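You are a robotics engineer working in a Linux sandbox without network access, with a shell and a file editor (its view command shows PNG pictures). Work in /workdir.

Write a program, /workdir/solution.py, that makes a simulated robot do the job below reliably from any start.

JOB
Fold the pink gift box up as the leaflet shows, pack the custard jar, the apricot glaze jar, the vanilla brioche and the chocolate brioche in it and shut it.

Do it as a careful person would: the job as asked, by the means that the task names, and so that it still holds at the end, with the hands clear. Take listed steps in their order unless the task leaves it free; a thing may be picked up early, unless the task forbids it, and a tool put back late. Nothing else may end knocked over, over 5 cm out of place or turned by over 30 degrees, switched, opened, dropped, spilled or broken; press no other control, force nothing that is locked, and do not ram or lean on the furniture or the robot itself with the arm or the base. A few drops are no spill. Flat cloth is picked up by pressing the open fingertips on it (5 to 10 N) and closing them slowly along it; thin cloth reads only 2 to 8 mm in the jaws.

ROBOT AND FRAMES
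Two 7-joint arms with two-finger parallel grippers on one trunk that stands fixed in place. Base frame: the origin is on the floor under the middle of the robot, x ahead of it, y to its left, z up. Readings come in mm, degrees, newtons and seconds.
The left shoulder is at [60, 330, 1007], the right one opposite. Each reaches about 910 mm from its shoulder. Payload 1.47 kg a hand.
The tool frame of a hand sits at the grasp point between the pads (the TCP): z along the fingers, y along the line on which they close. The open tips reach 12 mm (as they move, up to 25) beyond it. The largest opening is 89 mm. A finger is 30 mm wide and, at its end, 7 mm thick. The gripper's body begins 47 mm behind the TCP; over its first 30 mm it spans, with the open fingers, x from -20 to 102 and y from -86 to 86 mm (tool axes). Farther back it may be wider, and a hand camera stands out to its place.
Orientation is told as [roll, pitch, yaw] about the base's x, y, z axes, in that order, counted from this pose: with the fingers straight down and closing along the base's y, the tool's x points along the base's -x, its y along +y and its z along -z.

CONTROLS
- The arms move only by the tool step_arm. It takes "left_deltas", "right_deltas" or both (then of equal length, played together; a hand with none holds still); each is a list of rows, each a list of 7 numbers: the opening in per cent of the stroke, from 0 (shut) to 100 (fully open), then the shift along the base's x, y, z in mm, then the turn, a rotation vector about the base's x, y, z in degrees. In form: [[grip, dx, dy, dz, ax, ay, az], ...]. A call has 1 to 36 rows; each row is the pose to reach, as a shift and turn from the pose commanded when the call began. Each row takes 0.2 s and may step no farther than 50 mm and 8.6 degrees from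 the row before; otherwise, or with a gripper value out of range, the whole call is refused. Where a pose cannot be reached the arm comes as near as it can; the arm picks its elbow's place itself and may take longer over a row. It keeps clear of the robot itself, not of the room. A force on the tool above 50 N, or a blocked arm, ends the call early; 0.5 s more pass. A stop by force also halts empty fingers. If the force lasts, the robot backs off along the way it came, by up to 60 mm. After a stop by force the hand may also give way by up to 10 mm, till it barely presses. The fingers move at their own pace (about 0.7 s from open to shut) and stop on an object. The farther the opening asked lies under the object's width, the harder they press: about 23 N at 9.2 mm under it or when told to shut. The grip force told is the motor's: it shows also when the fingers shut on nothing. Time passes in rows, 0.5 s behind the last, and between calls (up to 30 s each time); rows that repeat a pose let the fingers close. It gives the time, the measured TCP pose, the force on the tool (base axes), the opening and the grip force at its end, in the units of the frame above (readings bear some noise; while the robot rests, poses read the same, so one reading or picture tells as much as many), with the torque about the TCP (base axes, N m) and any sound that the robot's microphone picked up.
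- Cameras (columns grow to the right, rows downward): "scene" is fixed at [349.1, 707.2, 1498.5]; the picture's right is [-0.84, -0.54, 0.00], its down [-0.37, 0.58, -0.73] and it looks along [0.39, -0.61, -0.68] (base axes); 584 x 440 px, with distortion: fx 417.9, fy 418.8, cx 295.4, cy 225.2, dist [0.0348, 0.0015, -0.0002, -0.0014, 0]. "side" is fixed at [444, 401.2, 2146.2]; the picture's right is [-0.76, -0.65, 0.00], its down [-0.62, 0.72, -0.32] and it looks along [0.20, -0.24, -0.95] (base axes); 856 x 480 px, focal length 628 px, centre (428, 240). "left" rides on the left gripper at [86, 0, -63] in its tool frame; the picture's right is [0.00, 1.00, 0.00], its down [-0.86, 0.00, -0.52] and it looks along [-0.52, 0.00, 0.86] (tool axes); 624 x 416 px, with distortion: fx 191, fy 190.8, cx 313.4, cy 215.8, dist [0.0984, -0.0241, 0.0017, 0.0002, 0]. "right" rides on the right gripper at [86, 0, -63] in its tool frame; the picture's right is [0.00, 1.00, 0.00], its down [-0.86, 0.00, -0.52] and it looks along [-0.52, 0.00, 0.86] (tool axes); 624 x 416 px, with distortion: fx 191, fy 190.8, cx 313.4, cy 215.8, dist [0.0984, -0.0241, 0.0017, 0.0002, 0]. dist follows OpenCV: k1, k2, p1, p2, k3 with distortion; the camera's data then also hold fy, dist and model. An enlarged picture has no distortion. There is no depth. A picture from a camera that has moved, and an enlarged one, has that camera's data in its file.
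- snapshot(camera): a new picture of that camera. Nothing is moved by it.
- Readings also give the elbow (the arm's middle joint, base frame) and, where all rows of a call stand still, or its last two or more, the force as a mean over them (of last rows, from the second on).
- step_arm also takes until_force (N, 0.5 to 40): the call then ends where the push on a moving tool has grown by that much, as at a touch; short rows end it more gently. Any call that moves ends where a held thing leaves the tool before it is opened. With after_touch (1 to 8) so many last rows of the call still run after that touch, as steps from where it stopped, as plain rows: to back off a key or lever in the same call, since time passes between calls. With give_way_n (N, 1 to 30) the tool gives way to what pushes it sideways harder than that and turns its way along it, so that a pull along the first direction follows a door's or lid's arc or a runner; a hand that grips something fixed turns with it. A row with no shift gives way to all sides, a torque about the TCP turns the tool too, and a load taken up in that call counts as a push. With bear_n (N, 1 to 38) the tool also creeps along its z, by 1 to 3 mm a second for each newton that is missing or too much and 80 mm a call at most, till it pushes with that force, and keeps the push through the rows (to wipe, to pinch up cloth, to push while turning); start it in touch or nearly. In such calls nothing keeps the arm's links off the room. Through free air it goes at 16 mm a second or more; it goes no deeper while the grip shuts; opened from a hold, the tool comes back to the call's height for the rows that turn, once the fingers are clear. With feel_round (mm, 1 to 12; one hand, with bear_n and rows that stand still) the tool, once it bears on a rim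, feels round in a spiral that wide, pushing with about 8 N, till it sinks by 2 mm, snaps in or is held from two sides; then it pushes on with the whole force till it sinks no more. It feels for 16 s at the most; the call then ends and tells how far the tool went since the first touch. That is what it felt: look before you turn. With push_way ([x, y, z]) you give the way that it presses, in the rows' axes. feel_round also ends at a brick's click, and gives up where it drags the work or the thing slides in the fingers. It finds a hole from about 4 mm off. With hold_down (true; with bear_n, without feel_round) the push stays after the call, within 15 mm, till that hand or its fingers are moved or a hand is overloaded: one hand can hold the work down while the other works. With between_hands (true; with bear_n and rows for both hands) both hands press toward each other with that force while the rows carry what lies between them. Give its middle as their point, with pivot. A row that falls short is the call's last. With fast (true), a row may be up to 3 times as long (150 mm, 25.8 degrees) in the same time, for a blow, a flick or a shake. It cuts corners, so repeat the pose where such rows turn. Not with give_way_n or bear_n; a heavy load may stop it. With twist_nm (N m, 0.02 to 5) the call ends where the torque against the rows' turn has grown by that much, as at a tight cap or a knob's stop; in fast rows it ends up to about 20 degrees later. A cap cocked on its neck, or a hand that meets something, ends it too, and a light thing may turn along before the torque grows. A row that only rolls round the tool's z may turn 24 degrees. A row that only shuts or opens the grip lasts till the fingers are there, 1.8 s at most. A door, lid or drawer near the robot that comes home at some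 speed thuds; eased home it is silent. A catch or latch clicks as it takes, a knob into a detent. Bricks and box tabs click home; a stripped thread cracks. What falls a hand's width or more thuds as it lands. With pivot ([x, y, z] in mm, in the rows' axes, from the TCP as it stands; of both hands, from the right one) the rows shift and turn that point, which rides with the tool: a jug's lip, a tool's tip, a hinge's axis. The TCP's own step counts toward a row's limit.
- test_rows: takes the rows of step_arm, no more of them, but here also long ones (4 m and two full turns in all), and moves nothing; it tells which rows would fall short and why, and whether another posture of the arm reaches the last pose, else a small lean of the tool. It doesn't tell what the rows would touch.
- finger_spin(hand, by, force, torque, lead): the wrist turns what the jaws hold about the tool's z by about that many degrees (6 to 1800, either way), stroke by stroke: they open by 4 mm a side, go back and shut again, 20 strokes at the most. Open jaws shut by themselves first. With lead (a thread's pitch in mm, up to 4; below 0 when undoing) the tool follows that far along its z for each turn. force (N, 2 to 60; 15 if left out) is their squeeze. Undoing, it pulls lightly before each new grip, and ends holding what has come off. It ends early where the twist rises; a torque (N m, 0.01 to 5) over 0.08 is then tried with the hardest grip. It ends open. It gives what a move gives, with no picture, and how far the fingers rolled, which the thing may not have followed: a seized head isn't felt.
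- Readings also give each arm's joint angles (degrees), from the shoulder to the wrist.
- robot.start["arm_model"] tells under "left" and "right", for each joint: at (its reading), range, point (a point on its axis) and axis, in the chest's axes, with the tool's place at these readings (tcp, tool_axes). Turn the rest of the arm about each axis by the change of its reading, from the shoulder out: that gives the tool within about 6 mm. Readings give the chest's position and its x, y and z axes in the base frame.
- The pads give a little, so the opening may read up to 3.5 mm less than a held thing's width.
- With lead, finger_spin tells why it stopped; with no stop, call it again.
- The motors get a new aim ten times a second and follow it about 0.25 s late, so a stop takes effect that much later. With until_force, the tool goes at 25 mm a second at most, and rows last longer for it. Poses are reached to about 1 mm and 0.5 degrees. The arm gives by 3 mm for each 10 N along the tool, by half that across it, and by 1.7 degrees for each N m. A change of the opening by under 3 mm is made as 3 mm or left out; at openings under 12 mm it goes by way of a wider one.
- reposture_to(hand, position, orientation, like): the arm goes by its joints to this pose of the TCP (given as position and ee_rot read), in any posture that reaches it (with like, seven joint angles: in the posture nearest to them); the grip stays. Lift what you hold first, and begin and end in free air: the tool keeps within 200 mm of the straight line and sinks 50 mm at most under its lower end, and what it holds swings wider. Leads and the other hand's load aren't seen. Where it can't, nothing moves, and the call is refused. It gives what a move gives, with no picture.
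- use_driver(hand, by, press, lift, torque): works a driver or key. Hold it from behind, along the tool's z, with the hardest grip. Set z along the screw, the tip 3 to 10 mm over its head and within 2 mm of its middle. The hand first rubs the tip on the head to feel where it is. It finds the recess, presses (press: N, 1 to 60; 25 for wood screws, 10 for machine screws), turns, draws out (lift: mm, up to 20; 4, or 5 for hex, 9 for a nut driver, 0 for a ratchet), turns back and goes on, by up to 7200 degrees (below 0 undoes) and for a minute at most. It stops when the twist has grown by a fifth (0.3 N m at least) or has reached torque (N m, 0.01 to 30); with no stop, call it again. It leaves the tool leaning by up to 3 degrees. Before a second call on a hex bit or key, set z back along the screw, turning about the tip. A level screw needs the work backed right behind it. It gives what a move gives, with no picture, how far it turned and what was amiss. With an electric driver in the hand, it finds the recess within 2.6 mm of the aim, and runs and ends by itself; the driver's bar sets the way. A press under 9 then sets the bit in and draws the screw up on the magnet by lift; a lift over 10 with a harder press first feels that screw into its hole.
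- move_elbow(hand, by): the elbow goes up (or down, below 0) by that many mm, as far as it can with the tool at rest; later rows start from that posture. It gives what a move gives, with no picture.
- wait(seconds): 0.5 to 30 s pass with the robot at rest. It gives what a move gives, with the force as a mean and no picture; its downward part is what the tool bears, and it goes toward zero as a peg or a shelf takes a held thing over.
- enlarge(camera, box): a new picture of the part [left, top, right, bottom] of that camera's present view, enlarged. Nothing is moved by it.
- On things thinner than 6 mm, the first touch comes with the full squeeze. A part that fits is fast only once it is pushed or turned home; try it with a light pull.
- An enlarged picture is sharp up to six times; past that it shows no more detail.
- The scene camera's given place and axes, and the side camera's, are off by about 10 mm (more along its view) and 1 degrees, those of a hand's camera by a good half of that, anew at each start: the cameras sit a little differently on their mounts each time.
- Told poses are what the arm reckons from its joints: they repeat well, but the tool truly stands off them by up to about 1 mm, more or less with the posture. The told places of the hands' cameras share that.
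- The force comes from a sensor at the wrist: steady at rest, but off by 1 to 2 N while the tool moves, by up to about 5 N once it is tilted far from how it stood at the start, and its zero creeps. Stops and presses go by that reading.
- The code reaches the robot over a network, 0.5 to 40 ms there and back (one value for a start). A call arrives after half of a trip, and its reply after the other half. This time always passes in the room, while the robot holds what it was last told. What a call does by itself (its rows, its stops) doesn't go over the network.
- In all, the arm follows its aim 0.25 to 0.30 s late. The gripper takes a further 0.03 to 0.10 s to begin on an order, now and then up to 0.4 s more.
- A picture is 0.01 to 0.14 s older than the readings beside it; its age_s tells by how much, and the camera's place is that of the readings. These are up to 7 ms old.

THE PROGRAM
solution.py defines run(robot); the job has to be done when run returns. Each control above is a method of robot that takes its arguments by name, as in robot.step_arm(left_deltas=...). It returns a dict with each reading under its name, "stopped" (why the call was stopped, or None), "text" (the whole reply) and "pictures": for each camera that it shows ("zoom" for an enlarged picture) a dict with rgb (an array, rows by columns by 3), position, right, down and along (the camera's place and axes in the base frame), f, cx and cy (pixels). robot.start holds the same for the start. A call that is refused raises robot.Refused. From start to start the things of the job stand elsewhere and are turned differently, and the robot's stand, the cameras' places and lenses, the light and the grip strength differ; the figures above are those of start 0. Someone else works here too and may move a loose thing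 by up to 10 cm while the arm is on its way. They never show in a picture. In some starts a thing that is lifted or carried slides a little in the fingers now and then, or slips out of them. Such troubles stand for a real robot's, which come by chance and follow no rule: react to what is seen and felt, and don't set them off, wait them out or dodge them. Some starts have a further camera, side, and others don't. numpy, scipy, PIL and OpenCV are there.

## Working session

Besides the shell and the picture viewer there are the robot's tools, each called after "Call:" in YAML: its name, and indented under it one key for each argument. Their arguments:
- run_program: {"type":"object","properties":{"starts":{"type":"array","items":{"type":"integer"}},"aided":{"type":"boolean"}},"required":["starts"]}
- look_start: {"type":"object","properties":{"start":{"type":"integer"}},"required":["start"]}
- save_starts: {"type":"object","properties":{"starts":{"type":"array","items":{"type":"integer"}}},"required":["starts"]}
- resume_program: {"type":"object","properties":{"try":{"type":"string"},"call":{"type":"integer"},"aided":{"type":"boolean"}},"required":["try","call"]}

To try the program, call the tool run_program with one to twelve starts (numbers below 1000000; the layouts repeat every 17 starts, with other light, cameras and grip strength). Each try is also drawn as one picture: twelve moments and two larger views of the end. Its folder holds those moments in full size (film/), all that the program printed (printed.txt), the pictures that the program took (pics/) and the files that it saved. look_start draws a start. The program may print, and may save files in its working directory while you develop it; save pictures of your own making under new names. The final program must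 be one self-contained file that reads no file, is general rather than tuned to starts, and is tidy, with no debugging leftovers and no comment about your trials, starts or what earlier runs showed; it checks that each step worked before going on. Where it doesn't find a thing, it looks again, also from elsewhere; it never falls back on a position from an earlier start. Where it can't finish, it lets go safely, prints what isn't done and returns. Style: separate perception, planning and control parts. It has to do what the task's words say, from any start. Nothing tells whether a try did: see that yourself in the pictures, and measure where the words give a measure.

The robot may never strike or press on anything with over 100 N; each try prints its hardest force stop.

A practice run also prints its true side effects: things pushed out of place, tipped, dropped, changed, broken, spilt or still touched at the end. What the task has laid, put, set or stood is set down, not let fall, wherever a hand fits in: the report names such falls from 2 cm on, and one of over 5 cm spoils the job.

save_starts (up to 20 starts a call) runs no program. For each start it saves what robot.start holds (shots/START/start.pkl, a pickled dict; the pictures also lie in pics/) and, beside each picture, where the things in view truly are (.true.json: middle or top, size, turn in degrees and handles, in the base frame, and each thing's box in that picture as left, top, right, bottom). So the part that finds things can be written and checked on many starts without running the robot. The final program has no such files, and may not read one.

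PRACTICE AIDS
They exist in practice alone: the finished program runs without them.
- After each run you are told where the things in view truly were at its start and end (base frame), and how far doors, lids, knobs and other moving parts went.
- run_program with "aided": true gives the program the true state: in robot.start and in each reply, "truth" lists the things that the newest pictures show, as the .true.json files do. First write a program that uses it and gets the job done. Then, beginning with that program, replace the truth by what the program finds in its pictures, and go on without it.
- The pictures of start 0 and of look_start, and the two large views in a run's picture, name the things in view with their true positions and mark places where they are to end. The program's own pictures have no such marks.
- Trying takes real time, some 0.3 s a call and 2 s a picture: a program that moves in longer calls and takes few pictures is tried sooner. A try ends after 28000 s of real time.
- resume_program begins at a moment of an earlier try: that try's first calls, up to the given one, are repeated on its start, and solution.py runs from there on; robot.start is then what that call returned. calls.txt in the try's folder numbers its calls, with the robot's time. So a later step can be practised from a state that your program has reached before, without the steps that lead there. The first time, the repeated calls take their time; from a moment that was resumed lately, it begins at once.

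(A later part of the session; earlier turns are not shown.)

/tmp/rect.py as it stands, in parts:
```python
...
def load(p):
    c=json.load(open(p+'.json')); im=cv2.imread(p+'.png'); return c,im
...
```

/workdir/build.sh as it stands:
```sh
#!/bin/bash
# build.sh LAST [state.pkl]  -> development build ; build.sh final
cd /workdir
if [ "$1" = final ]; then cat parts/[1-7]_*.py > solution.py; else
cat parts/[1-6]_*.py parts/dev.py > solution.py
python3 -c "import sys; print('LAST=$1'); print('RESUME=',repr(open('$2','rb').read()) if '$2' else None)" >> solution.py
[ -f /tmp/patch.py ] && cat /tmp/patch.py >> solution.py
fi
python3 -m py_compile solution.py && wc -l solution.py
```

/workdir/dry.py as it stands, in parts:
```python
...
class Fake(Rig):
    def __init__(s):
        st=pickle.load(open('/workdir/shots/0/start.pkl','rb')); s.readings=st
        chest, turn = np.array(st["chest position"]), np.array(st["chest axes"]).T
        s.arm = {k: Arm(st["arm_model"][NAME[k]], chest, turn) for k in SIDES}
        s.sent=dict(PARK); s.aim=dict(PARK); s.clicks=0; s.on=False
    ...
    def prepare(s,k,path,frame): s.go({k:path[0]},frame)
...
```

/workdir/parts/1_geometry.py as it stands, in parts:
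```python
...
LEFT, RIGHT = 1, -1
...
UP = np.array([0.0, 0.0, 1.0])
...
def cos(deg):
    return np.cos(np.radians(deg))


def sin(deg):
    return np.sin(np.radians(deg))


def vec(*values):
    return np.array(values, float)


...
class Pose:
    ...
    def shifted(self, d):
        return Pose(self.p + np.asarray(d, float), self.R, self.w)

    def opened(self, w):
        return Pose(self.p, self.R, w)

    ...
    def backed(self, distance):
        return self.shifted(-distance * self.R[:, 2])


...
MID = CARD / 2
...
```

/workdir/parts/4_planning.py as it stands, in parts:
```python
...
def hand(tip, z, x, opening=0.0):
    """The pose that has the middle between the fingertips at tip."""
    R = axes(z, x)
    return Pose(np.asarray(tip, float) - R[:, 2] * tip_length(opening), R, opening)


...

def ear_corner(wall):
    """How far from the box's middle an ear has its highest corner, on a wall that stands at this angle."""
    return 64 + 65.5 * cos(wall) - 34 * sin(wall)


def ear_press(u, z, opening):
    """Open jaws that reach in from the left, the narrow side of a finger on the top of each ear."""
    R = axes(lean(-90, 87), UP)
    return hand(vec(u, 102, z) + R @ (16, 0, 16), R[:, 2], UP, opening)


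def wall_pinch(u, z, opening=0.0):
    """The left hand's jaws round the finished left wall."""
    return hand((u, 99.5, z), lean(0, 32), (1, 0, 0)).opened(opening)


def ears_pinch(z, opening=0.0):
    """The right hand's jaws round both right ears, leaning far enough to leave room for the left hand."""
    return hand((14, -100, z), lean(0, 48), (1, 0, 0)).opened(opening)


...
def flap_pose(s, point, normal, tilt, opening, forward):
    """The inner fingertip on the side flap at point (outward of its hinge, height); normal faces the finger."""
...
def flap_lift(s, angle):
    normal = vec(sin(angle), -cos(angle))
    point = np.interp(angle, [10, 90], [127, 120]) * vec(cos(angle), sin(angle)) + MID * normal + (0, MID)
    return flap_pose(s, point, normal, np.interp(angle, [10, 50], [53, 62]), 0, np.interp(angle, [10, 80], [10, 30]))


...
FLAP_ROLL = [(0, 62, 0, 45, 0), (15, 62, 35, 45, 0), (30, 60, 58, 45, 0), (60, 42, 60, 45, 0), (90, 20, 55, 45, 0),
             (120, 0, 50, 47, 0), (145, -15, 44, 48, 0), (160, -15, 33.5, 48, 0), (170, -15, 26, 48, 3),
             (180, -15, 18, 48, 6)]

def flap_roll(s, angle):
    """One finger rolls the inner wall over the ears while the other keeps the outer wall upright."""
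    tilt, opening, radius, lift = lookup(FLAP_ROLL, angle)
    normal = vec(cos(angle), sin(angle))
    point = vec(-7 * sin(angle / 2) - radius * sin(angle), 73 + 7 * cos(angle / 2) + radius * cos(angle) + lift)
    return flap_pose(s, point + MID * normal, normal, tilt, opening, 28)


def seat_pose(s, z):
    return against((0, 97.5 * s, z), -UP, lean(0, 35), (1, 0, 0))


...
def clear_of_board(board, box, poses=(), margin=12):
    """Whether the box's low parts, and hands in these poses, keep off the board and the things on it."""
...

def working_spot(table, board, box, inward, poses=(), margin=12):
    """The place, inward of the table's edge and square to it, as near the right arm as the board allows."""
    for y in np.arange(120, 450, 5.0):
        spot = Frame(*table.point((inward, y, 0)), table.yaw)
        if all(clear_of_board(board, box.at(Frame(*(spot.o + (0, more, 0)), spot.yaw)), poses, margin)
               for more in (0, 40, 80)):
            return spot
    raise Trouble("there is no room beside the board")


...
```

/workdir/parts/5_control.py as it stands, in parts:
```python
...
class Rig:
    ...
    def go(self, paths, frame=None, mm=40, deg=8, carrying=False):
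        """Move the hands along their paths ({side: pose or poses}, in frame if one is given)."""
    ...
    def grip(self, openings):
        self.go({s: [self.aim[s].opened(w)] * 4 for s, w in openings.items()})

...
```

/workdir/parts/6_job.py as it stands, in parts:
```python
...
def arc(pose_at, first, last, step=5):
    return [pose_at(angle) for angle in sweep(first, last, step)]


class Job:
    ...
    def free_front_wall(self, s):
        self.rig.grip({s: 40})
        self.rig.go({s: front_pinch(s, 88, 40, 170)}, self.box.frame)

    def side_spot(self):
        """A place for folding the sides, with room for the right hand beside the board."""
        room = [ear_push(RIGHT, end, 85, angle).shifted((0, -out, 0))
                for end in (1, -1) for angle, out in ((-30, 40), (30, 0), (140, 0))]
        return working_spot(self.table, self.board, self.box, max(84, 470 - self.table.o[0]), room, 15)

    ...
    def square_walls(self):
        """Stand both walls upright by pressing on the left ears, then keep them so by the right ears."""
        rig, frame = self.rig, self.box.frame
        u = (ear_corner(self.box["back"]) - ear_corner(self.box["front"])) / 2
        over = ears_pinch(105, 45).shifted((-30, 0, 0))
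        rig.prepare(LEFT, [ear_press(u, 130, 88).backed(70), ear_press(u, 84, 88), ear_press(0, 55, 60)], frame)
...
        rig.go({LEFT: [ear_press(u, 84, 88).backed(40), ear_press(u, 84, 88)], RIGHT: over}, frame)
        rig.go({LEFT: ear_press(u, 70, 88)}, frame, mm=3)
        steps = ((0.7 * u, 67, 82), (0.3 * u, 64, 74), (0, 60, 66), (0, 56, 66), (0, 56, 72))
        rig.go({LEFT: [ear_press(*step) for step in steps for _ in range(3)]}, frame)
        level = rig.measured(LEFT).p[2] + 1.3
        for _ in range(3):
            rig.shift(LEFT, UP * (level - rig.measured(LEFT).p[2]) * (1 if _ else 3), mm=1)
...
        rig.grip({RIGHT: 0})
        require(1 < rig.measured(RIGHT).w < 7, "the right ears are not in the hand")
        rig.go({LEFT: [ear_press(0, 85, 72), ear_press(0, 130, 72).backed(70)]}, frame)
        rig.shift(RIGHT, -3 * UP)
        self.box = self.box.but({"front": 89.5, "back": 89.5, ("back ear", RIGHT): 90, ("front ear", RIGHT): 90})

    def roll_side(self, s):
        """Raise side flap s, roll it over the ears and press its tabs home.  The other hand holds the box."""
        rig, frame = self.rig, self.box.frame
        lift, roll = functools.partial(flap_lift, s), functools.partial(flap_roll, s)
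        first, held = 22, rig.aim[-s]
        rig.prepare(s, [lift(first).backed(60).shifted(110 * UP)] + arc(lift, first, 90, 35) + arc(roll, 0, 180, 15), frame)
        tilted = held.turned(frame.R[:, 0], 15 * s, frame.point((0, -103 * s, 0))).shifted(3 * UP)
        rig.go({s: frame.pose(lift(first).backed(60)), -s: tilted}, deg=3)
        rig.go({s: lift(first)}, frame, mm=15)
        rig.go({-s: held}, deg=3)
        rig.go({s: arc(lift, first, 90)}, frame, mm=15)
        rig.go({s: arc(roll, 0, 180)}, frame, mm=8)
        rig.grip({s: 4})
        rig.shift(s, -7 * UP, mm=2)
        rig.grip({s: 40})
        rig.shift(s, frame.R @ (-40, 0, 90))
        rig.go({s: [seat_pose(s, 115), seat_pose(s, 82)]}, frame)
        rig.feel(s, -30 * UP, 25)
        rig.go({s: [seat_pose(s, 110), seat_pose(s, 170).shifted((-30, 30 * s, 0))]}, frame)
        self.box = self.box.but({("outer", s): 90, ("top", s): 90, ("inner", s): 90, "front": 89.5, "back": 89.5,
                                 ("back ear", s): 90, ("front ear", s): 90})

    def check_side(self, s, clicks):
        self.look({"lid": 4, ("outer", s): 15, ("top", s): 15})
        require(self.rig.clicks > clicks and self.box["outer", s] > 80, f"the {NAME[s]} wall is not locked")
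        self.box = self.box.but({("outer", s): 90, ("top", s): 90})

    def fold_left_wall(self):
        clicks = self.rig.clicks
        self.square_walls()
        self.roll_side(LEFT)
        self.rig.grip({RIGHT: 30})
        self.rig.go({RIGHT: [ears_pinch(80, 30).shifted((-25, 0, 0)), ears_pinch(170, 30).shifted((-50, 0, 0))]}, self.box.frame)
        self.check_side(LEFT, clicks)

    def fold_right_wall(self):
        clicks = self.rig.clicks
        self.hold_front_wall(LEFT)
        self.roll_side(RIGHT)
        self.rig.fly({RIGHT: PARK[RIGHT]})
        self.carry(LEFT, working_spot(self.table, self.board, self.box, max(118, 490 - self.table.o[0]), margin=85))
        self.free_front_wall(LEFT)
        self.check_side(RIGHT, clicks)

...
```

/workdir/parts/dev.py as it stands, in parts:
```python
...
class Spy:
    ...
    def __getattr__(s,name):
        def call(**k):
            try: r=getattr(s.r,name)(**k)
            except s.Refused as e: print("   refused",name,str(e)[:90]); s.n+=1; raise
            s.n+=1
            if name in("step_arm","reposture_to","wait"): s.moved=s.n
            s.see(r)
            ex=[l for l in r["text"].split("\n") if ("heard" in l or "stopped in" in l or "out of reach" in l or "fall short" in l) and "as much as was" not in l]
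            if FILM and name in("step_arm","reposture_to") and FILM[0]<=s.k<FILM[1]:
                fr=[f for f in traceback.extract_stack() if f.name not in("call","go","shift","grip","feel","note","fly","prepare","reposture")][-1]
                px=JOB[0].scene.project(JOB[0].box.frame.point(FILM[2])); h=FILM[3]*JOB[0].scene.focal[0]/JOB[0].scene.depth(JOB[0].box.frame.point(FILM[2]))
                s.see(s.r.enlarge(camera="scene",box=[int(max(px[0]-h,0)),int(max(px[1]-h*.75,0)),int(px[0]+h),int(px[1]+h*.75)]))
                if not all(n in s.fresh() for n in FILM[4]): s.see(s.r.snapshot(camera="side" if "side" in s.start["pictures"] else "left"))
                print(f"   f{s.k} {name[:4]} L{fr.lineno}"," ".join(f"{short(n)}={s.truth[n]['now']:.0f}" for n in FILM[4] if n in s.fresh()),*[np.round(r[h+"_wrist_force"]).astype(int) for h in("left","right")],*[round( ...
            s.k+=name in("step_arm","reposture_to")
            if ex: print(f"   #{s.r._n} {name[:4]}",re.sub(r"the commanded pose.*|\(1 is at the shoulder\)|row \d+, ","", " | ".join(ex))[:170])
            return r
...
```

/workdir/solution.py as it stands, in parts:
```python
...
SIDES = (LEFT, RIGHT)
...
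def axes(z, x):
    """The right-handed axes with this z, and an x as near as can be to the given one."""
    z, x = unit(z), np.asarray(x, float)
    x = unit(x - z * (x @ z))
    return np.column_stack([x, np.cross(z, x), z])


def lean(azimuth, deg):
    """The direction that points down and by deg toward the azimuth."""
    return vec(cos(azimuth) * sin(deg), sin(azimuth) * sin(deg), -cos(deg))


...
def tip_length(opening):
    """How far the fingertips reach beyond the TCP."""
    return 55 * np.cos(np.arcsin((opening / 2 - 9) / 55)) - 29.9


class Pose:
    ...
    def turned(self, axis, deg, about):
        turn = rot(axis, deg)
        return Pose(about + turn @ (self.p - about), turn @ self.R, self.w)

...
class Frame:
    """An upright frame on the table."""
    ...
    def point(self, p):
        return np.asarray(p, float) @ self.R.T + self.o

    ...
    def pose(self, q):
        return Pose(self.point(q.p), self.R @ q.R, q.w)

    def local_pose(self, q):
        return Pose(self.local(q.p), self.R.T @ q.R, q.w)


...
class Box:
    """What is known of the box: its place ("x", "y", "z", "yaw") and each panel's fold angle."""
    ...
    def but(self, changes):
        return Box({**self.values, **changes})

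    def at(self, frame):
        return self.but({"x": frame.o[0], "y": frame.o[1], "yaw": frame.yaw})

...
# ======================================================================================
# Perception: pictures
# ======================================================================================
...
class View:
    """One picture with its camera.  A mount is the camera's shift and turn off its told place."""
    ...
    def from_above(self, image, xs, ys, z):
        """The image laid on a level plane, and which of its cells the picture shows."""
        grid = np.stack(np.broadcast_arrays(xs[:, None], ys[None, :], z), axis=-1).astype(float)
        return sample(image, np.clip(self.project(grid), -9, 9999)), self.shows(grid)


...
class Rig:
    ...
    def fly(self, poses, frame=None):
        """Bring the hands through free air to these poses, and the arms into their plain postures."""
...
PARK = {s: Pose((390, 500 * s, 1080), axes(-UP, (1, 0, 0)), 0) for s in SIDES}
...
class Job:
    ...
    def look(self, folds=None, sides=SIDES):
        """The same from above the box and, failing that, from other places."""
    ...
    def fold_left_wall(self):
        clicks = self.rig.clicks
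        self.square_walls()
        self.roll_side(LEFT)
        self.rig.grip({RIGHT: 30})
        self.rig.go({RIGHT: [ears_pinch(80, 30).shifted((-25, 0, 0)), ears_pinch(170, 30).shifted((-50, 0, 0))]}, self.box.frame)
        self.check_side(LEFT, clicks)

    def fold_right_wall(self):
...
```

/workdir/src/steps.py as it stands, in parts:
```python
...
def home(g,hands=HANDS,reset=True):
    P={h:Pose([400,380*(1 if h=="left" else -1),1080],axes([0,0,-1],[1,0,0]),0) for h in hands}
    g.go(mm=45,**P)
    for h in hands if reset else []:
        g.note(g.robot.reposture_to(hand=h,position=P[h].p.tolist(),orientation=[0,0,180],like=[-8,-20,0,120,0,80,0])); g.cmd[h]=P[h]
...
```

```bash
cd /workdir; grep see runs/052_start12/printed.txt | tail -6 | cut -c1-170; python3 - <<'E'
import pickle,numpy as np
d=pickle.load(open('shots/0/start.pkl','rb')); print(d['arm_model']['left']['range'], d['arm_model']['right']['range'])
p='parts/4_planning.py'; s=open(p).read()
a=s.index("def ear_corner("); b=s.index("def ear_press(")
s=s[:a]+'''def ear_top(wall, away):
    """The height of an ear's upper edge, this far from the box's middle, on a wall that stands at this angle."""
    up, out = vec(52, 65.5, 68), vec(58.5, 34, 0)
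    return np.interp(away, 64 + up * cos(wall) - out * sin(wall), MID + up * sin(wall) + out * cos(wall))


def squaring_path(back, front):
    """Both fingers bear on the ears near their highest corners and draw them together, a little too far."""
    walls = vec(back, front)
    away = 64 + 65.5 * np.cos(np.radians(walls)) - 32 * np.sin(np.radians(walls))
    away -= max(away.sum() - 88, 0) / 2
    path = []
    for t in np.linspace(0, 1, 11):
        now, spots = walls + t * (92 - walls), away - t * (1.15 * (92 - walls) + 4)
        z = np.mean([ear_top(wall, spot + 5) for wall, spot in zip(now, spots)]) - 3 - 2 * t
        path.append(ear_press((spots[0] - spots[1]) / 2, z, spots.sum()))
    return path


'''+s[b:]
open(p,'w').write(s)
p='parts/6_job.py'; s=open(p).read()
a=s.index("        u = (ear_corner(self"); b=s.index("        rig.go({RIGHT: ears_pinch(41, 45)}, frame)\n")
s=s[:a]+'''        path, over = squaring_path(self.box["back"], self.box["front"]), ears_pinch(105, 45).shifted((-30, 0, 0))
        above, eased = path[0].shifted(15 * UP), path[-1].opened(path[-1].w + 7)
        rig.prepare(LEFT, [above.backed(70).shifted(45 * UP), above, eased], frame)
        rig.prepare(RIGHT, [over.shifted((-10, 0, 70)), ears_pinch(41, 45)], frame)
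        rig.go({LEFT: [above.backed(40), above], RIGHT: over}, frame)
        rig.go({LEFT: path[0]}, frame, mm=3)
        rig.go({LEFT: [pose for pose in path for _ in range(2)]}, frame)
        rig.grip({LEFT: eased.w})
'''+s[b:]
s=s.replace("rig.go({LEFT: [ear_press(0, 85, 72), ear_press(0, 130, 72).backed(70)]}, frame)","rig.go({LEFT: [eased.shifted(20 * UP), eased.shifted(60 * UP).backed(70)]}, frame)")
s=s.replace("arc(lift, first, 90, 35) + arc(roll, 0, 180, 15), frame)","arc(lift, first, 90, 35) + arc(roll, 0, 180, 15) + [seat_pose(s, 115)], frame)")
open(p,'w').write(s)
p='parts/dev.py'; s=open(p).read()
s=s.replace("""*[round(r[h+"_position"][2],1) for h in("left","right")])""","""*[round(r[h+"_position"][2],1) for h in("left","right")],*[np.round(r[h+"_joint angles"]).astype(int) for h in FILM[5:]])""")
open(p,'w').write(s)
E
cat > /tmp/patch.py <<'E'
FILM=(3,20,(0,120,50),170,["front","back",("back ear",1),("front ear",1),("outer",1),("top",1),("inner",1)],"left")
E
./build.sh 7 runs/056_start12/state5.pkl
```

```text
  see #90 box 389.5,249.9,-0.4 ag0.98/629 err(1.5,-1.1,-0.4)
  see #109 box 394.2,248.5,1.3 ag0.98/570 err(1.2,-1.5,0.3) front=80/80 back=78 lid=-1/1
  see #120 box 473.8,245.3,-0.1 ag0.94/417 err(1.8,-1.7,-0.1) back=75/74 lid=-1/1 Lfe=0/-1 Lbe=-2
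  see #139 box 472.3,243.7,-0.1 ag0.87/635 err(1.3,-2.3,-0.1) front=81/80 back=73 lid=-1/-0 Lfe=84/82 Lbe=84/83 (Lw=9/46)
  see #151 box 473.3,243.7,-0.4 ag0.86/294 err(1.3,-2.3,-0.4) back=73/73 lid=-1/-0 (Lw=9/46) Rfe=-0/-0 Rbe=-1
  see #171 box 475.1,245.1,-0.1 ag0.88/698 err(1.1,-1.9,-0.1) front=81/80 back=73 lid=-2/-0 (Lw=9/46) Rfe=82/84 Rbe=85/84
[[-175.0, 175.0], [-116.0, 118.0], [-175.0, 175.0], [-3.0, 181.0], [-175.0, 175.0], [-95.0, 178.0], [-175.0, 175.0]] [[-175.0, 175.0], [-116.0, 118.0], [-175.0, 175.0], [-3.0, 181.0], [-175.0, 175.0], [-95.0, 178.0], [-175.0, 175.0]]
1753 solution.py
```

Call:
resume_program:
  try: "056_start12"
  call: 176
  aided: true

```text
start 12: the program ran to its end; ended at 478 s after 62 calls; force stops 0; side effects: giftbox right front ear is still touched; giftbox right back ear is still touched; giftbox left side is still touched; giftbox left inner is still touched; picture: runs/060_start12/film.png
truly, at the start (base frame, mm): pink gift box middle [475.0, 268.0, 741.0], turned -102.0 degrees; custard jar middle [445.0, -73.0, 774.0], turned 171.0 degrees; pink gift box inside top [479.0, 267.0, 743.0], turned -102.0 degrees; apricot glaze jar middle [520.0, -175.0, 774.0], turned 171.0 degrees; vanilla brioche middle [534.0, -86.0, 774.0], turned -9.0 degrees; chocolate brioche middle [431.0, -162.0, 774.0], turned -9.0 degrees; small serving board middle [483.0, -124.0, 746.0], turned 171.0 degrees; pink gift box right front ear middle [352.0, 163.0, 741.0], turned to -0.0 degrees (shut 90.0, open 0.0); pink gift box front wall middle [378.0, 289.0, 741.0], turned to 0.0 degrees (shut 90.0, open 0.0); pink gift box right outer wall middle [446.0, 132.0, 741.0], turned to 0.0 degrees (shut 90.0, open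 0.0); pink gift box right inner wall middle [430.0, 57.0, 741.0], turned to 0.0 degrees (shut 90.0, open 0.0); pink gift box right wall top middle [438.0, 94.0, 741.0], turned to 0.0 degrees (shut 90.0, open 0.0); pink gift box right back ear middle [544.0, 122.0, 741.0], turned to 0.0 degrees (shut 90.0, open 0.0); pink gift box back wall middle [572.0, 247.0, 741.0], turned to -0.0 degrees (shut 90.0, open 0.0); pink gift box left front ear middle [406.0, 415.0, 741.0], turned to -0.0 degrees (shut 90.0, open 0.0); pink gift box left outer wall middle [504.0, 404.0, 741.0], turned to 0.0 degrees (shut 90.0, open 0.0)
truly, at the end (base frame, mm): pink gift box middle [469.0, 277.0, 741.0], turned -88.0 degrees; custard jar middle [445.0, -73.0, 774.0], turned 171.0 degrees; pink gift box inside top [473.0, 277.0, 743.0], turned -88.0 degrees; apricot glaze jar middle [520.0, -175.0, 774.0], turned 171.0 degrees; vanilla brioche middle [534.0, -86.0, 774.0], turned -9.0 degrees; chocolate brioche middle [431.0, -162.0, 774.0], turned -9.0 degrees; pink gift box left wall top middle [464.0, 377.0, 814.0], turned to 67.8 degrees (shut 90.0, open 0.0); pink gift box left inner wall middle [466.0, 339.0, 813.0], turned to 25.0 degrees (shut 90.0, open 0.0); pink gift box right front ear middle [431.0, 177.0, 781.0], turned to 93.4 degrees (shut 90.0, open 0.0); pink gift box left outer wall middle [464.0, 380.0, 777.0], turned to 90.3 degrees (shut 90.0, open 0.0); pink gift box right back ear middle [510.0, 180.0, 777.0], turned to 92.5 degrees (shut 90.0, open 0.0); pink gift box left front ear middle [422.0, 371.0, 781.0], turned to 97.9 degrees (shut 90.0, open 0.0); pink gift box left back ear middle [501.0, 379.0, 777.0], turned to 90.0 degrees (shut 90.0, open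 0.0); pink gift box right outer wall middle [475.0, 138.0, 742.0], turned to 0.6 degrees (shut 90.0, open 0.0); pink gift box left lid wing middle [514.0, 372.0, 878.0], turned to 89.2 degrees (shut 90.0, open 0.0); pink gift box right wall top middle [476.0, 100.0, 742.0], turned to 0.3 degrees (shut 90.0, open 0.0)
truly, parts that move: pink gift box right front ear turns from 90 (shut) to 0 (open) degrees: -0 at the start, -0 to 100.5 on the way, 93.4 at the end; pink gift box front wall turns from 90 (shut) to 0 (open) degrees: 0 at the start, 0 to 80.2 on the way, 79.5 at the end; pink gift box right outer wall turns from 90 (shut) to 0 (open) degrees: 0 at the start, 0 to 13.9 on the way, 0.6 at the end; pink gift box right inner wall turns from 90 (shut) to 0 (open) degrees: 0 at the start, 0 to 0.1 on the way, 0.1 at the end; pink gift box right wall top turns from 90 (shut) to 0 (open) degrees: 0 at the start, 0 to 0.3 on the way, 0.3 at the end; pink gift box right back ear turns from 90 (shut) to 0 (open) degrees: 0 at the start, 0 to 98.1 on the way, 92.5 at the end; pink gift box back wall turns from 90 (shut) to 0 (open) degrees: -0 at the start, -0 to 92.1 on the way, 88.1 at the end; pink gift box left front ear turns from 90 (shut) to 0 (open) degrees: -0 at the start, -0 to 97.9 on the way, 97.9 at the end
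 88 45 829.6 860.6 [ -31   48   -6  102   58  108 -158]
   f5 step L1454 back=92 Lbe=82 Lfe=82 Lo=0 Lt=0 [-1  1 12] [0 0 0] 38 45 820.8 860.6 [ -32   49   -6  101   57  109 -159]
   f6 step L1455 back=88 Lbe=81 Lfe=81 Lo=0 Lt=0 [0 0 5] [0 0 0] 47 45 823.3 860.5 [ -33   49   -6  101   57  109 -159]
   f7 step L1456 Lbe=81 Lfe=81 Lo=0 Lt=0 [-1  0  6] [0 0 0] 47 45 823.3 797.0 [ -33   49   -6  101   57  109 -159]
   f8 step L1457 Lbe=80 Lfe=81 Lo=0 Lt=0 [0 0 5] [0 1 0] 47 3 823.3 796.5 [ -33   49   -6  101   57  109 -159]
   f9 step L1459 front=80 back=88 Lfe=81 [-1  0  0] [0 0 0] 48 3 879.5 797.3 [ -38   48   -8   92   54  118 -152]
   f10 step L1460 front=80 back=88 Lfe=81 [-1  1  0] [-1  0  3] 48 3 879.8 796.1 [ -38   48   -8   92   54  118 -152]
   f11 step L1468 front=80 back=88 [0 0 0] [0 0 3] 0 3 931.3 796.0 [-28  28 -31 100  51 104 -65]
   #35 test left hand would fall short: row 18 (row 18: the arm can't take that pose from this posture; short by 31.0 mm and 6.0 degrees; another posture of the arm reaches the last 
   f12 repo L1468 front=80 back=88 [0 0 0] [-1 -1  4] 0 3 931.4 795.9 [-53  25   0 100  42  96 -59]
   #39 test left hand would fall short: 15 (row 14: the arm can't take that pose from this posture; short by 7.0 mm and 8.0 degrees; another posture of the arm reaches the last pose)
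   f13 repo L1468 front=80 back=88 [-1  0  0] [0 0 4] 0 3 930.5 795.9 [-76  28  28 101  33  89 -52]
   #43 test left hand would fall short: 16 (row 15: the arm would meet the other arm; short by 8.0 mm and 4.0 degrees; another posture of the arm reaches the last pose)
   f14 repo L1468 front=80 back=88 [-1  0  0] [0 0 3] 0 3 931.2 795.9 [-28  28 -30  99  51 103 -64]
   f15 step L1468 front=80 back=88 [ 0  0 -1] [0 0 3] 0 3 931.0 795.8 [-28  28 -30  99  51 103 -64]
   f16 step L1470 front=80 back=88 Lt=0 Li=0 [-1  0  0] [0 0 1] 0 3 822.4 795.9 [-30  39 -27 101  54  95 -73]
   f17 step L1471 front=80 Lo=0 Lt=0 Li=0 [0 0 0] [0 0 1] 0 3 788.6 796.0 [-26  39 -24 108  57  88 -75]
   f18 step L1472 front=80 back=88 Lo=16 Lt=8 Li=7 [ 0  0 -1] [ 0 -1  4] 0 3 788.5 796.1 [-26  39 -24 108  57  88 -75]
   f19 step L1473 Lbe=89 Lfe=87 Lo=79 Lt=-11 Li=-13 [-2 10  0] [ 0 -8  6] 0 6 870.0 796.5 [-20  11 -23 139  72  77 -74]
   #63 step stopped in row 31 (left hand): the arm was blocked (arm near the other arm); 
TROUBLE folding the left wall stopped in row 31 (left hand): the arm was blocked (arm near the other arm); the commanded pose is now the measured one line [1493, 1474]
```

```bash
cd /workdir; python3 - <<'E'
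p='parts/4_planning.py'; s=open(p).read()
a=s.index("def ear_top("); b=s.index("def wall_pinch(")
s=s[:a]+'''def ear_press(u, z, opening, roll=0.0):
    """Open jaws that reach in from the left, the narrow side of a finger on the top of each ear."""
    R = axes(lean(-90, 87), UP + vec(sin(roll), 0, 0))
    return hand(vec(u, 102, z) + R @ (16, 0, 16), R[:, 2], R[:, 0], opening)


def squaring_path(back, front):
    """One finger draws the flatter wall up to the other, then both draw their walls a little too far."""
    flatter, way = min(back, front, 81), 1 if back < front else -1
    reach, height = 64 + 66 * cos(flatter) - 31 * sin(flatter), MID + 66 * sin(flatter) + 31 * cos(flatter)
    first = [ear_press(way * (reach - 44) * t, 69.5 + (height - 71.5) * t, 88, 3 * way) for t in np.linspace(1, 0, 4)]
    return first + [ear_press(0, 67.5 - 7 * t, 88 - 38 * t) for t in np.linspace(0, 1, 9)]


'''+s[b:]
s=s.replace("return flap_pose(s, point + MID * normal, normal, tilt, opening, 28)","return flap_pose(s, point + MID * normal, normal, tilt, opening, np.interp(angle, [110, 160], [35, 28]))")
s=s.replace("np.interp(angle, [10, 80], [10, 30]))","np.interp(angle, [10, 80], [10, 35]))")
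open(p,'w').write(s)
E
python3 - <<'E'
import json,glob
for k in range(17):
    out={}
    for f in glob.glob(f'/workdir/shots/{k}/pics/*.true.json'):
        d=json.load(open(f)); d=d if isinstance(d,list) else d.get('things',d)
        for t in d:
            if 'gift box ' not in t['name'] and 'brioche' not in t['name'] and 'jar' not in t['name']: out[t['name']]=(t.get('centre') or t.get('top'),t.get('size'),t.get('yaw'))
    print(k,{n[:7]:(v[0],v[2]) for n,v in out.items() if 'gift' not in n})
E
cat > /tmp/a.py <<'E'
exec(open('/workdir/solution.py').read())
q=squaring_path(67,80)
for p in q[:5]+q[-1:]:
    print([np.round(p.p+p.R@vec(-16,k*(p.w/2),tip_length(p.w)-16),1) for k in (1,-1)])
E
./build.sh 7; python3 /tmp/a.py
```

```text
0 {}
1 {'small s': ([583.0, -207.0, 746.0], -140.0)}
2 {}
3 {'small s': ([571.0, -108.0, 746.0], -164.0)}
4 {'small s': ([511.0, -137.0, 746.0], 47.0)}
5 {'small s': ([621.0, -227.0, 746.0], -47.0)}
6 {'small s': ([426.0, -320.0, 746.0], 6.0)}
7 {'small s': ([502.0, -283.0, 746.0], 173.0)}
8 {'small s': ([650.0, -274.0, 746.0], -53.0)}
9 {'small s': ([559.0, -89.0, 746.0], 69.0)}
10 {'small s': ([561.0, -270.0, 746.0], 122.0)}
11 {}
12 {'small s': ([483.0, -124.0, 746.0], 171.0)}
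13 {'small s': ([627.0, -79.0, 746.0], 33.0)}
14 {}
15 {}
16 {'small s': ([584.0, -143.0, 746.0], 143.0)}
1742 solution.py
[array([-26.7, 101.9,  74.7]), array([ 61.2, 102.1,  70.1])]
[array([-32.4, 101.9,  73.7]), array([ 55.4, 102.1,  69.1])]
[array([-38.2, 101.9,  72.8]), array([ 49.7, 102.1,  68.2])]
[array([-43.9, 101.9,  71.8]), array([ 43.9, 102.1,  67.2])]
[array([-44. , 102. ,  67.5]), array([ 44. , 102. ,  67.5])]
[array([-25. , 102. ,  60.5]), array([ 25. , 102. ,  60.5])]
```

```bash
cd /workdir; cat > /tmp/a.py <<'E'
exec(open('/workdir/solution.py').read())
import pickle
tiles=[]
xs,ys=np.arange(1150,250,-4.),np.arange(800,-500,-4.)
for k in range(17):
    d=pickle.load(open(f'/workdir/shots/{k}/start.pkl','rb'))
    cam='side' if 'side' in d['pictures'] else 'scene'
    v=View(cam,d['pictures'][cam]); im,seen=v.from_above(v.rgb,xs,ys,740.); im=(255*(im/255)**.7*seen[...,None]).astype(np.uint8).copy()
    for x in range(300,1150,100): cv2.line(im,(0,int((1150-x)/4)),(6,int((1150-x)/4)),(255,255,0)); 
    cv2.line(im,(0,int((1150-700)/4)),(400,int((1150-700)/4)),(255,255,0)); cv2.line(im,(200,0),(200,300),(0,255,255))
    cv2.putText(im,f"{k} {cam}",(10,14),0,.45,(255,255,0)); tiles.append(im)
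tiles+= [0*tiles[0]]*3
cv2.imwrite('/workdir/view/s.png',np.vstack([np.hstack(tiles[i:i+5]) for i in range(0,20,5)])[...,::-1])
E
python3 /tmp/a.py
```

```text
(no output)
```

View /workdir/view/s.png

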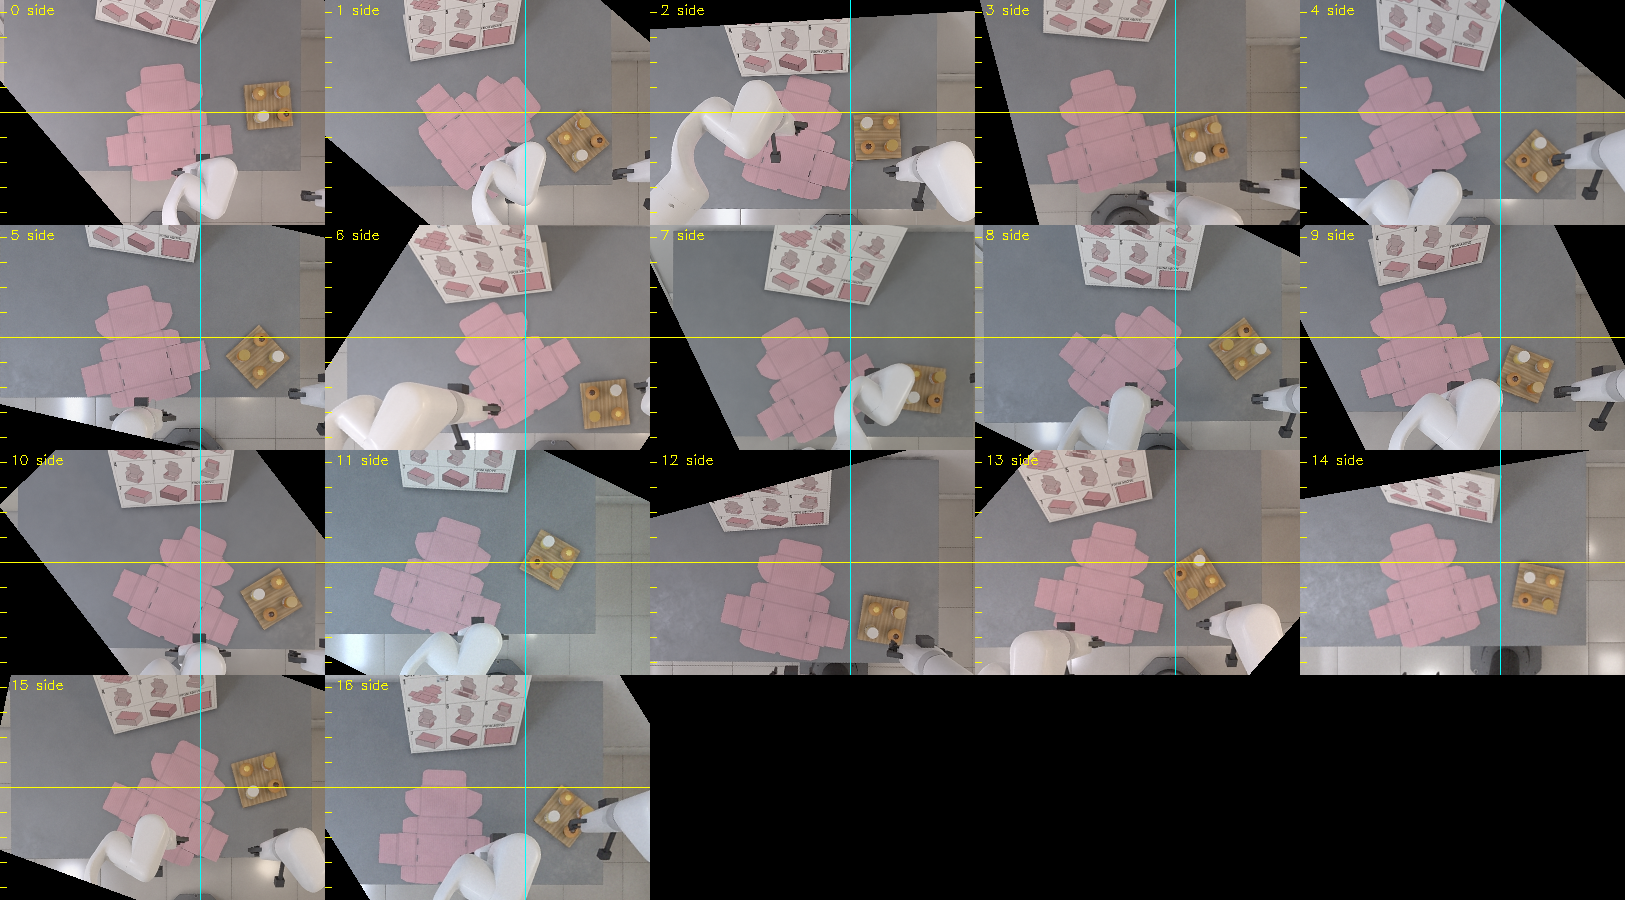

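```bash
cd /workdir; cat > /tmp/air.py <<'E'
def require(c,m): pass
class Quiet:
    def __init__(s,r): s.r=r; s.start=r.start; s.Refused=r.Refused; s.log=[]
    def __getattr__(s,name):
        def call(**k):
            if name=="wait": k["seconds"]=0.5
            r=getattr(s.r,name)(**k)
            fr=[f for f in traceback.extract_stack() if f.name not in("call","go","shift","grip","feel","note","fly","prepare","reposture","reaches")][-1]
            if name=="reposture_to" and any(f.name=="prepare" for f in traceback.extract_stack()): s.log.append(f"R{k['hand'][0]}{fr.lineno}")
            m=re.search(r"\(row \d+: ([^;)]*)",r["text"])
            if m and name=="test_rows": s.log.append("t:"+("other" if "other arm" in m.group(1) else m.group(1)[:12]))
            elif m or r.get("stopped"): s.log.append(f"[{fr.lineno} {r['stopped'][:70] if r['stopped'] else m.group(1)[:40]}]")
            return r
        return call
BASE={"front":80,"back":72,**{(w+" ear",s):82 for w in("front","back") for s in SIDES}}
def run(robot):
    job=Job(Quiet(robot)); rig=job.rig
    job.glance=lambda folds=None: None
    job.carry=lambda s,spot: None
    job.side_spot=lambda: None
    global working_spot
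    working_spot=lambda *a,**k: None
    job.table=Frame(400,0,740,0)
    for tag,x,y,fs in TESTS:
        job.box=Box({**BASE,"x":x,"y":y,"z":746})
        rig.robot.log=[]; out="ok"
        try:
            for f in fs: f(job)
        except Trouble as e: out="FAIL %s"%[f.lineno for f in traceback.extract_tb(sys.exc_info()[2])][2:4]
        print(tag,x,y,out," ".join(rig.robot.log))
        try: rig.go({s:rig.sent[s].shifted(UP*(1050-rig.sent[s].p[2])+(0,40*s,0)) for s in SIDES})
        except Trouble: pass
        try: rig.fly(PARK)
        except Trouble as e: print("park",e)
E
cp /tmp/air.py /tmp/patch.py; cat >> /tmp/patch.py <<'E'
L=lambda j:(j.look(),j.fold_left_wall()); Rr=lambda j:(j.look(),j.fold_right_wall())
TESTS=[("left",x,y,[L]) for x in (480,540,600) for y in (130,240,340)]+[("right",x,y,[Rr]) for x,y in ((480,130),(480,220),(540,130),(540,220),(590,130),(590,200),(480,280))]
E
./build.sh 7; grep -n "def square_walls" solution.py
```

```text
1777 solution.py
1434:    def square_walls(self):
```

Call:
run_program:
  starts: [0]
  aided: true

```text
start 0: the program ran to its end; ended at 1351 s after 608 calls; force stops 0; side effects: none; picture: runs/061_start0/film.png
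truly, at the start (base frame, mm): pink gift box middle [562.0, 131.0, 741.0], turned -84.0 degrees; custard jar middle [673.0, -223.0, 774.0], turned -175.0 degrees; pink gift box inside top [566.0, 132.0, 743.0], turned -84.0 degrees; apricot glaze jar middle [771.0, -304.0, 774.0], turned -175.0 degrees; vanilla brioche middle [762.0, -215.0, 774.0], turned 5.0 degrees; chocolate brioche middle [681.0, -313.0, 774.0], turned 5.0 degrees; pink gift box front wall middle [463.0, 121.0, 741.0], turned to 0.0 degrees (shut 90.0, open 0.0); pink gift box right front ear middle [477.0, -7.0, 741.0], turned to 0.0 degrees (shut 90.0, open 0.0); pink gift box left front ear middle [451.0, 249.0, 741.0], turned to -0.0 degrees (shut 90.0, open 0.0); pink gift box right outer wall middle [576.0, -7.0, 741.0], turned to 0.0 degrees (shut 90.0, open 0.0); pink gift box left outer wall middle [548.0, 270.0, 741.0], turned to 0.0 degrees (shut 90.0, open 0.0); pink gift box right wall top middle [580.0, -46.0, 741.0], turned to 0.0 degrees (shut 90.0, open 0.0); pink gift box back wall middle [661.0, 141.0, 741.0], turned to -0.0 degrees (shut 90.0, open 0.0); pink gift box left wall top middle [544.0, 308.0, 741.0], turned to 0.0 degrees (shut 90.0, open 0.0); pink gift box right inner wall middle [584.0, -84.0, 741.0], turned to 0.0 degrees (shut 90.0, open 0.0); pink gift box right back ear middle [673.0, 13.0, 741.0], turned to 0.0 degrees (shut 90.0, open 0.0)
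truly, at the end (base frame, mm): pink gift box middle [562.0, 131.0, 741.0], turned -84.0 degrees; custard jar middle [673.0, -223.0, 774.0], turned -175.0 degrees; pink gift box inside top [566.0, 132.0, 743.0], turned -84.0 degrees; apricot glaze jar middle [771.0, -304.0, 774.0], turned -175.0 degrees; vanilla brioche middle [762.0, -215.0, 774.0], turned 5.0 degrees; chocolate brioche middle [681.0, -313.0, 774.0], turned 5.0 degrees; pink gift box left inner wall middle [540.0, 346.0, 741.0], turned to 0.0 degrees (shut 90.0, open 0.0); pink gift box left wall top middle [544.0, 308.0, 741.0], turned to 0.0 degrees (shut 90.0, open 0.0); pink gift box left front ear middle [451.0, 249.0, 741.0], turned to -0.0 degrees (shut 90.0, open 0.0); pink gift box left outer wall middle [548.0, 270.0, 741.0], turned to 0.0 degrees (shut 90.0, open 0.0)
truly, parts that move: pink gift box front wall turns from 90 (shut) to 0 (open) degrees: 0 at the start, 0 to 0 on the way, 0 at the end; pink gift box right front ear turns from 90 (shut) to 0 (open) degrees: 0 at the start, 0 to 0 on the way, 0 at the end; pink gift box left front ear turns from 90 (shut) to 0 (open) degrees: -0 at the start, -0 to -0 on the way, -0 at the end; pink gift box right outer wall turns from 90 (shut) to 0 (open) degrees: 0 at the start, 0 to 0 on the way, 0 at the end; pink gift box left outer wall turns from 90 (shut) to 0 (open) degrees: 0 at the start, 0 to 0 on the way, 0 at the end; pink gift box right wall top turns from 90 (shut) to 0 (open) degrees: 0 at the start, 0 to 0 on the way, 0 at the end; pink gift box back wall turns from 90 (shut) to 0 (open) degrees: -0 at the start, -0 to -0 on the way, -0 at the end; pink gift box left wall top turns from 90 (shut) to 0 (open) degrees: 0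 at the start, 0 to 0 on the way, 0 at the end
left 480 130 FAIL [1482, 1463] t:other Rl1457 [1463 the arm would meet the other arm]
left 480 240 ok t:other Rl1457 t:other Rl1457 t:other Rl1457
left 480 340 FAIL [1482, 1468] [1468 joint 3, 7 at its end (1 is at the shoul]
left 540 130 ok t:other Rl1457 t:other Rl1457
left 540 240 ok 
left 540 340 ok 
left 600 130 ok 
left 600 240 ok 
left 600 340 FAIL [1482, 1463] t:other Rl1457 t:other Rl1457 t:other Rl1457 t:other Rl1457 [1463 stopped in row 32 (left hand): the arm was blocked (arm near the other]
right 480 130 ok 
right 480 220 ok t:the arm is s Rr1457 t:the arm is s Rr1457
right 540 130 ok 
right 540 220 ok t:the arm is s Rr1457 t:the arm is s Rr1457
right 590 130 ok t:the arm is s Rr1457 t:the arm is s Rr1457
right 590 200 ok t:the arm is s Rr1457 t:the arm is s Rr1457
right 480 280 ok t:the arm is s Rr1457
```

```bash
cd /workdir; rm -f /tmp/patch.py; python3 - <<'E'
p='parts/4_planning.py'; s=open(p).read()
a=s.index("def working_spot("); b=s.index("        if all(clear_of_board(board, box.at(Frame(*(spot.o")
s=s[:a]+'''def working_spot(table, board, box, inward, ahead=(0, 0), poses=(), margin=12):
    """A place square to the table's edge, as near the right arm as the board allows.

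    It lies inward of the edge and at least this far ahead of the robot (in the middle, on the left).
    """
    for y in np.arange(120, 450, 5.0):
        x = max(inward, np.interp(y, [130, 340], ahead) - table.o[0])
        spot = Frame(*table.point((x, y, 0)), table.yaw)
'''+s[b:]
s=s.replace("(145, -15, 44, 48, 0), (160, -15, 33.5, 48, 0), (170, -15, 26, 48, 3),\n             (180, -15, 18, 48, 6)]","(145, -13, 44, 48, 0), (160, -13, 33.5, 48, 0), (170, -13, 26, 48, 3),\n             (180, -13, 18, 48, 6)]")
open(p,'w').write(s)
p='parts/6_job.py'; s=open(p).read()
s=s.replace("max(84, 470 - self.table.o[0]), room, 15)","84, (585, 535), room, 15)")
a=s.index("    def roll_side("); b=s.index("        rig.grip({s: 4})")
s=s[:a]+'''    def roll_side(self, s, spot):
        """Raise side flap s, slide the box to spot, roll the flap over the ears and press its tabs home.

        The other hand holds the box, and tips it at first to let a finger under the flap.
        """
        rig, frame = self.rig, self.box.frame
        lift, roll = functools.partial(flap_lift, s), functools.partial(flap_roll, s)
        first, held = 22, frame.local_pose(rig.aim[-s])
        rising = [lift(first).backed(60).shifted(110 * UP)] + arc(lift, first, 90, 35)
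        rolling = [lift(90)] + arc(roll, 0, 180, 15) + [seat_pose(s, 115)]
        rig.prepare(s, rising + [frame.local_pose(spot.pose(q)) for q in rolling], frame)
        tipped = held.turned((1, 0, 0), 15 * s, vec(0, -103 * s, 0)).shifted(3 * UP)
        rig.go({s: lift(first).backed(60), -s: tipped}, frame, deg=3)
        rig.go({s: lift(first)}, frame, mm=15)
        rig.go({-s: held}, frame, deg=3)
        rig.go({s: arc(lift, first, 90)}, frame, mm=15)
        self.box = self.box.but({("outer", s): 90})
        if np.linalg.norm(spot.o - frame.o) > 1:
            rig.go({s: [f.pose(lift(90)) for f in (frame, spot, spot)],
                    -s: [f.pose(held.shifted(z * UP)) for f, z in ((frame, 4), (spot, 4), (spot, 0))]}, mm=10)
            self.box, frame = self.box.at(spot), spot
        rig.go({s: arc(roll, 0, 180)}, frame, mm=8)
'''+s[b:]
s=s.replace("self.roll_side(LEFT)","self.roll_side(LEFT, self.box.frame)")
a=s.index("        self.roll_side(RIGHT)\n"); b=s.index("        self.free_front_wall(LEFT)\n        self.check_side(RIGHT")
s=s[:a]+'''        folded = self.box.but({("outer", RIGHT): 90})
        self.roll_side(RIGHT, working_spot(self.table, self.board, folded, 118, (490, 490), margin=85))
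        self.rig.fly({RIGHT: PARK[RIGHT]})
'''+s[b:]
open(p,'w').write(s)
E
cat > /tmp/a.py <<'E'
exec(open('/workdir/solution.py').read())
L={0:(463,722,-264,5),1:(412,583,-207,-140),2:(320,598,-111,0),3:(411,572,-108,-164),4:(355,510,-138,47),5:(455,620,-226,-47),6:(315,426,-320,6),7:(300,502,-283,173),8:(365,650,-274,-53),9:(400,558,-89,69),10:(350,561,-270,122),11:(415,708,-111,-30),12:(311,482,-124,171),13:(375,627,-78,33),14:(365,594,-156,-8),15:(415,715,-236,12),16:(310,584,-142,143)}
for k,(e,x,y,a) in L.items():
    j=Job.__new__(Job); j.table=Frame(e,0,740,0); j.board=Frame(x,y,0,a).point(np.array([(90,90,0),(90,-90,0),(-90,-90,0),(-90,90,0)]))[:,:2]
    b=Box({"x":500,"y":200,"z":740}); A=working_spot(j.table,j.board,b,80,margin=18)
    j.box=b.but({"front":80,"back":78}); B=j.side_spot()
    C=working_spot(j.table,j.board,j.box.but({"back":89,("outer",-1):90,("back ear",-1):90,("front ear",-1):90}),118,(490,490),margin=85)
    print(k,A.o[:2],B.o[:2].round(),C.o[:2])
E
./build.sh 7; python3 /tmp/a.py
```

```text
1755 solution.py
0 [543. 120.] [581. 145.] [581. 120.]
1 [492. 155.] [572. 185.] [530. 160.]
2 [400. 160.] [545. 300.] [490. 220.]
3 [491. 245.] [540. 320.] [529. 235.]
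4 [435. 250.] [549. 280.] [490. 215.]
5 [535. 145.] [571. 190.] [573. 140.]
6 [395. 120.] [585. 120.] [490. 120.]
7 [380. 120.] [585. 125.] [490. 120.]
8 [445. 120.] [577. 165.] [490. 120.]
9 [480. 295.] [540. 320.] [518. 245.]
10 [430. 120.] [585. 125.] [490. 120.]
11 [495. 180.] [542. 310.] [533. 205.]
12 [391. 250.] [547. 290.] [490. 195.]
13 [455. 225.] [535. 360.] [493. 240.]
14 [445. 205.] [558. 245.] [490. 180.]
15 [495. 120.] [575. 170.] [533. 120.]
16 [390. 150.] [556. 250.] [490. 225.]
```

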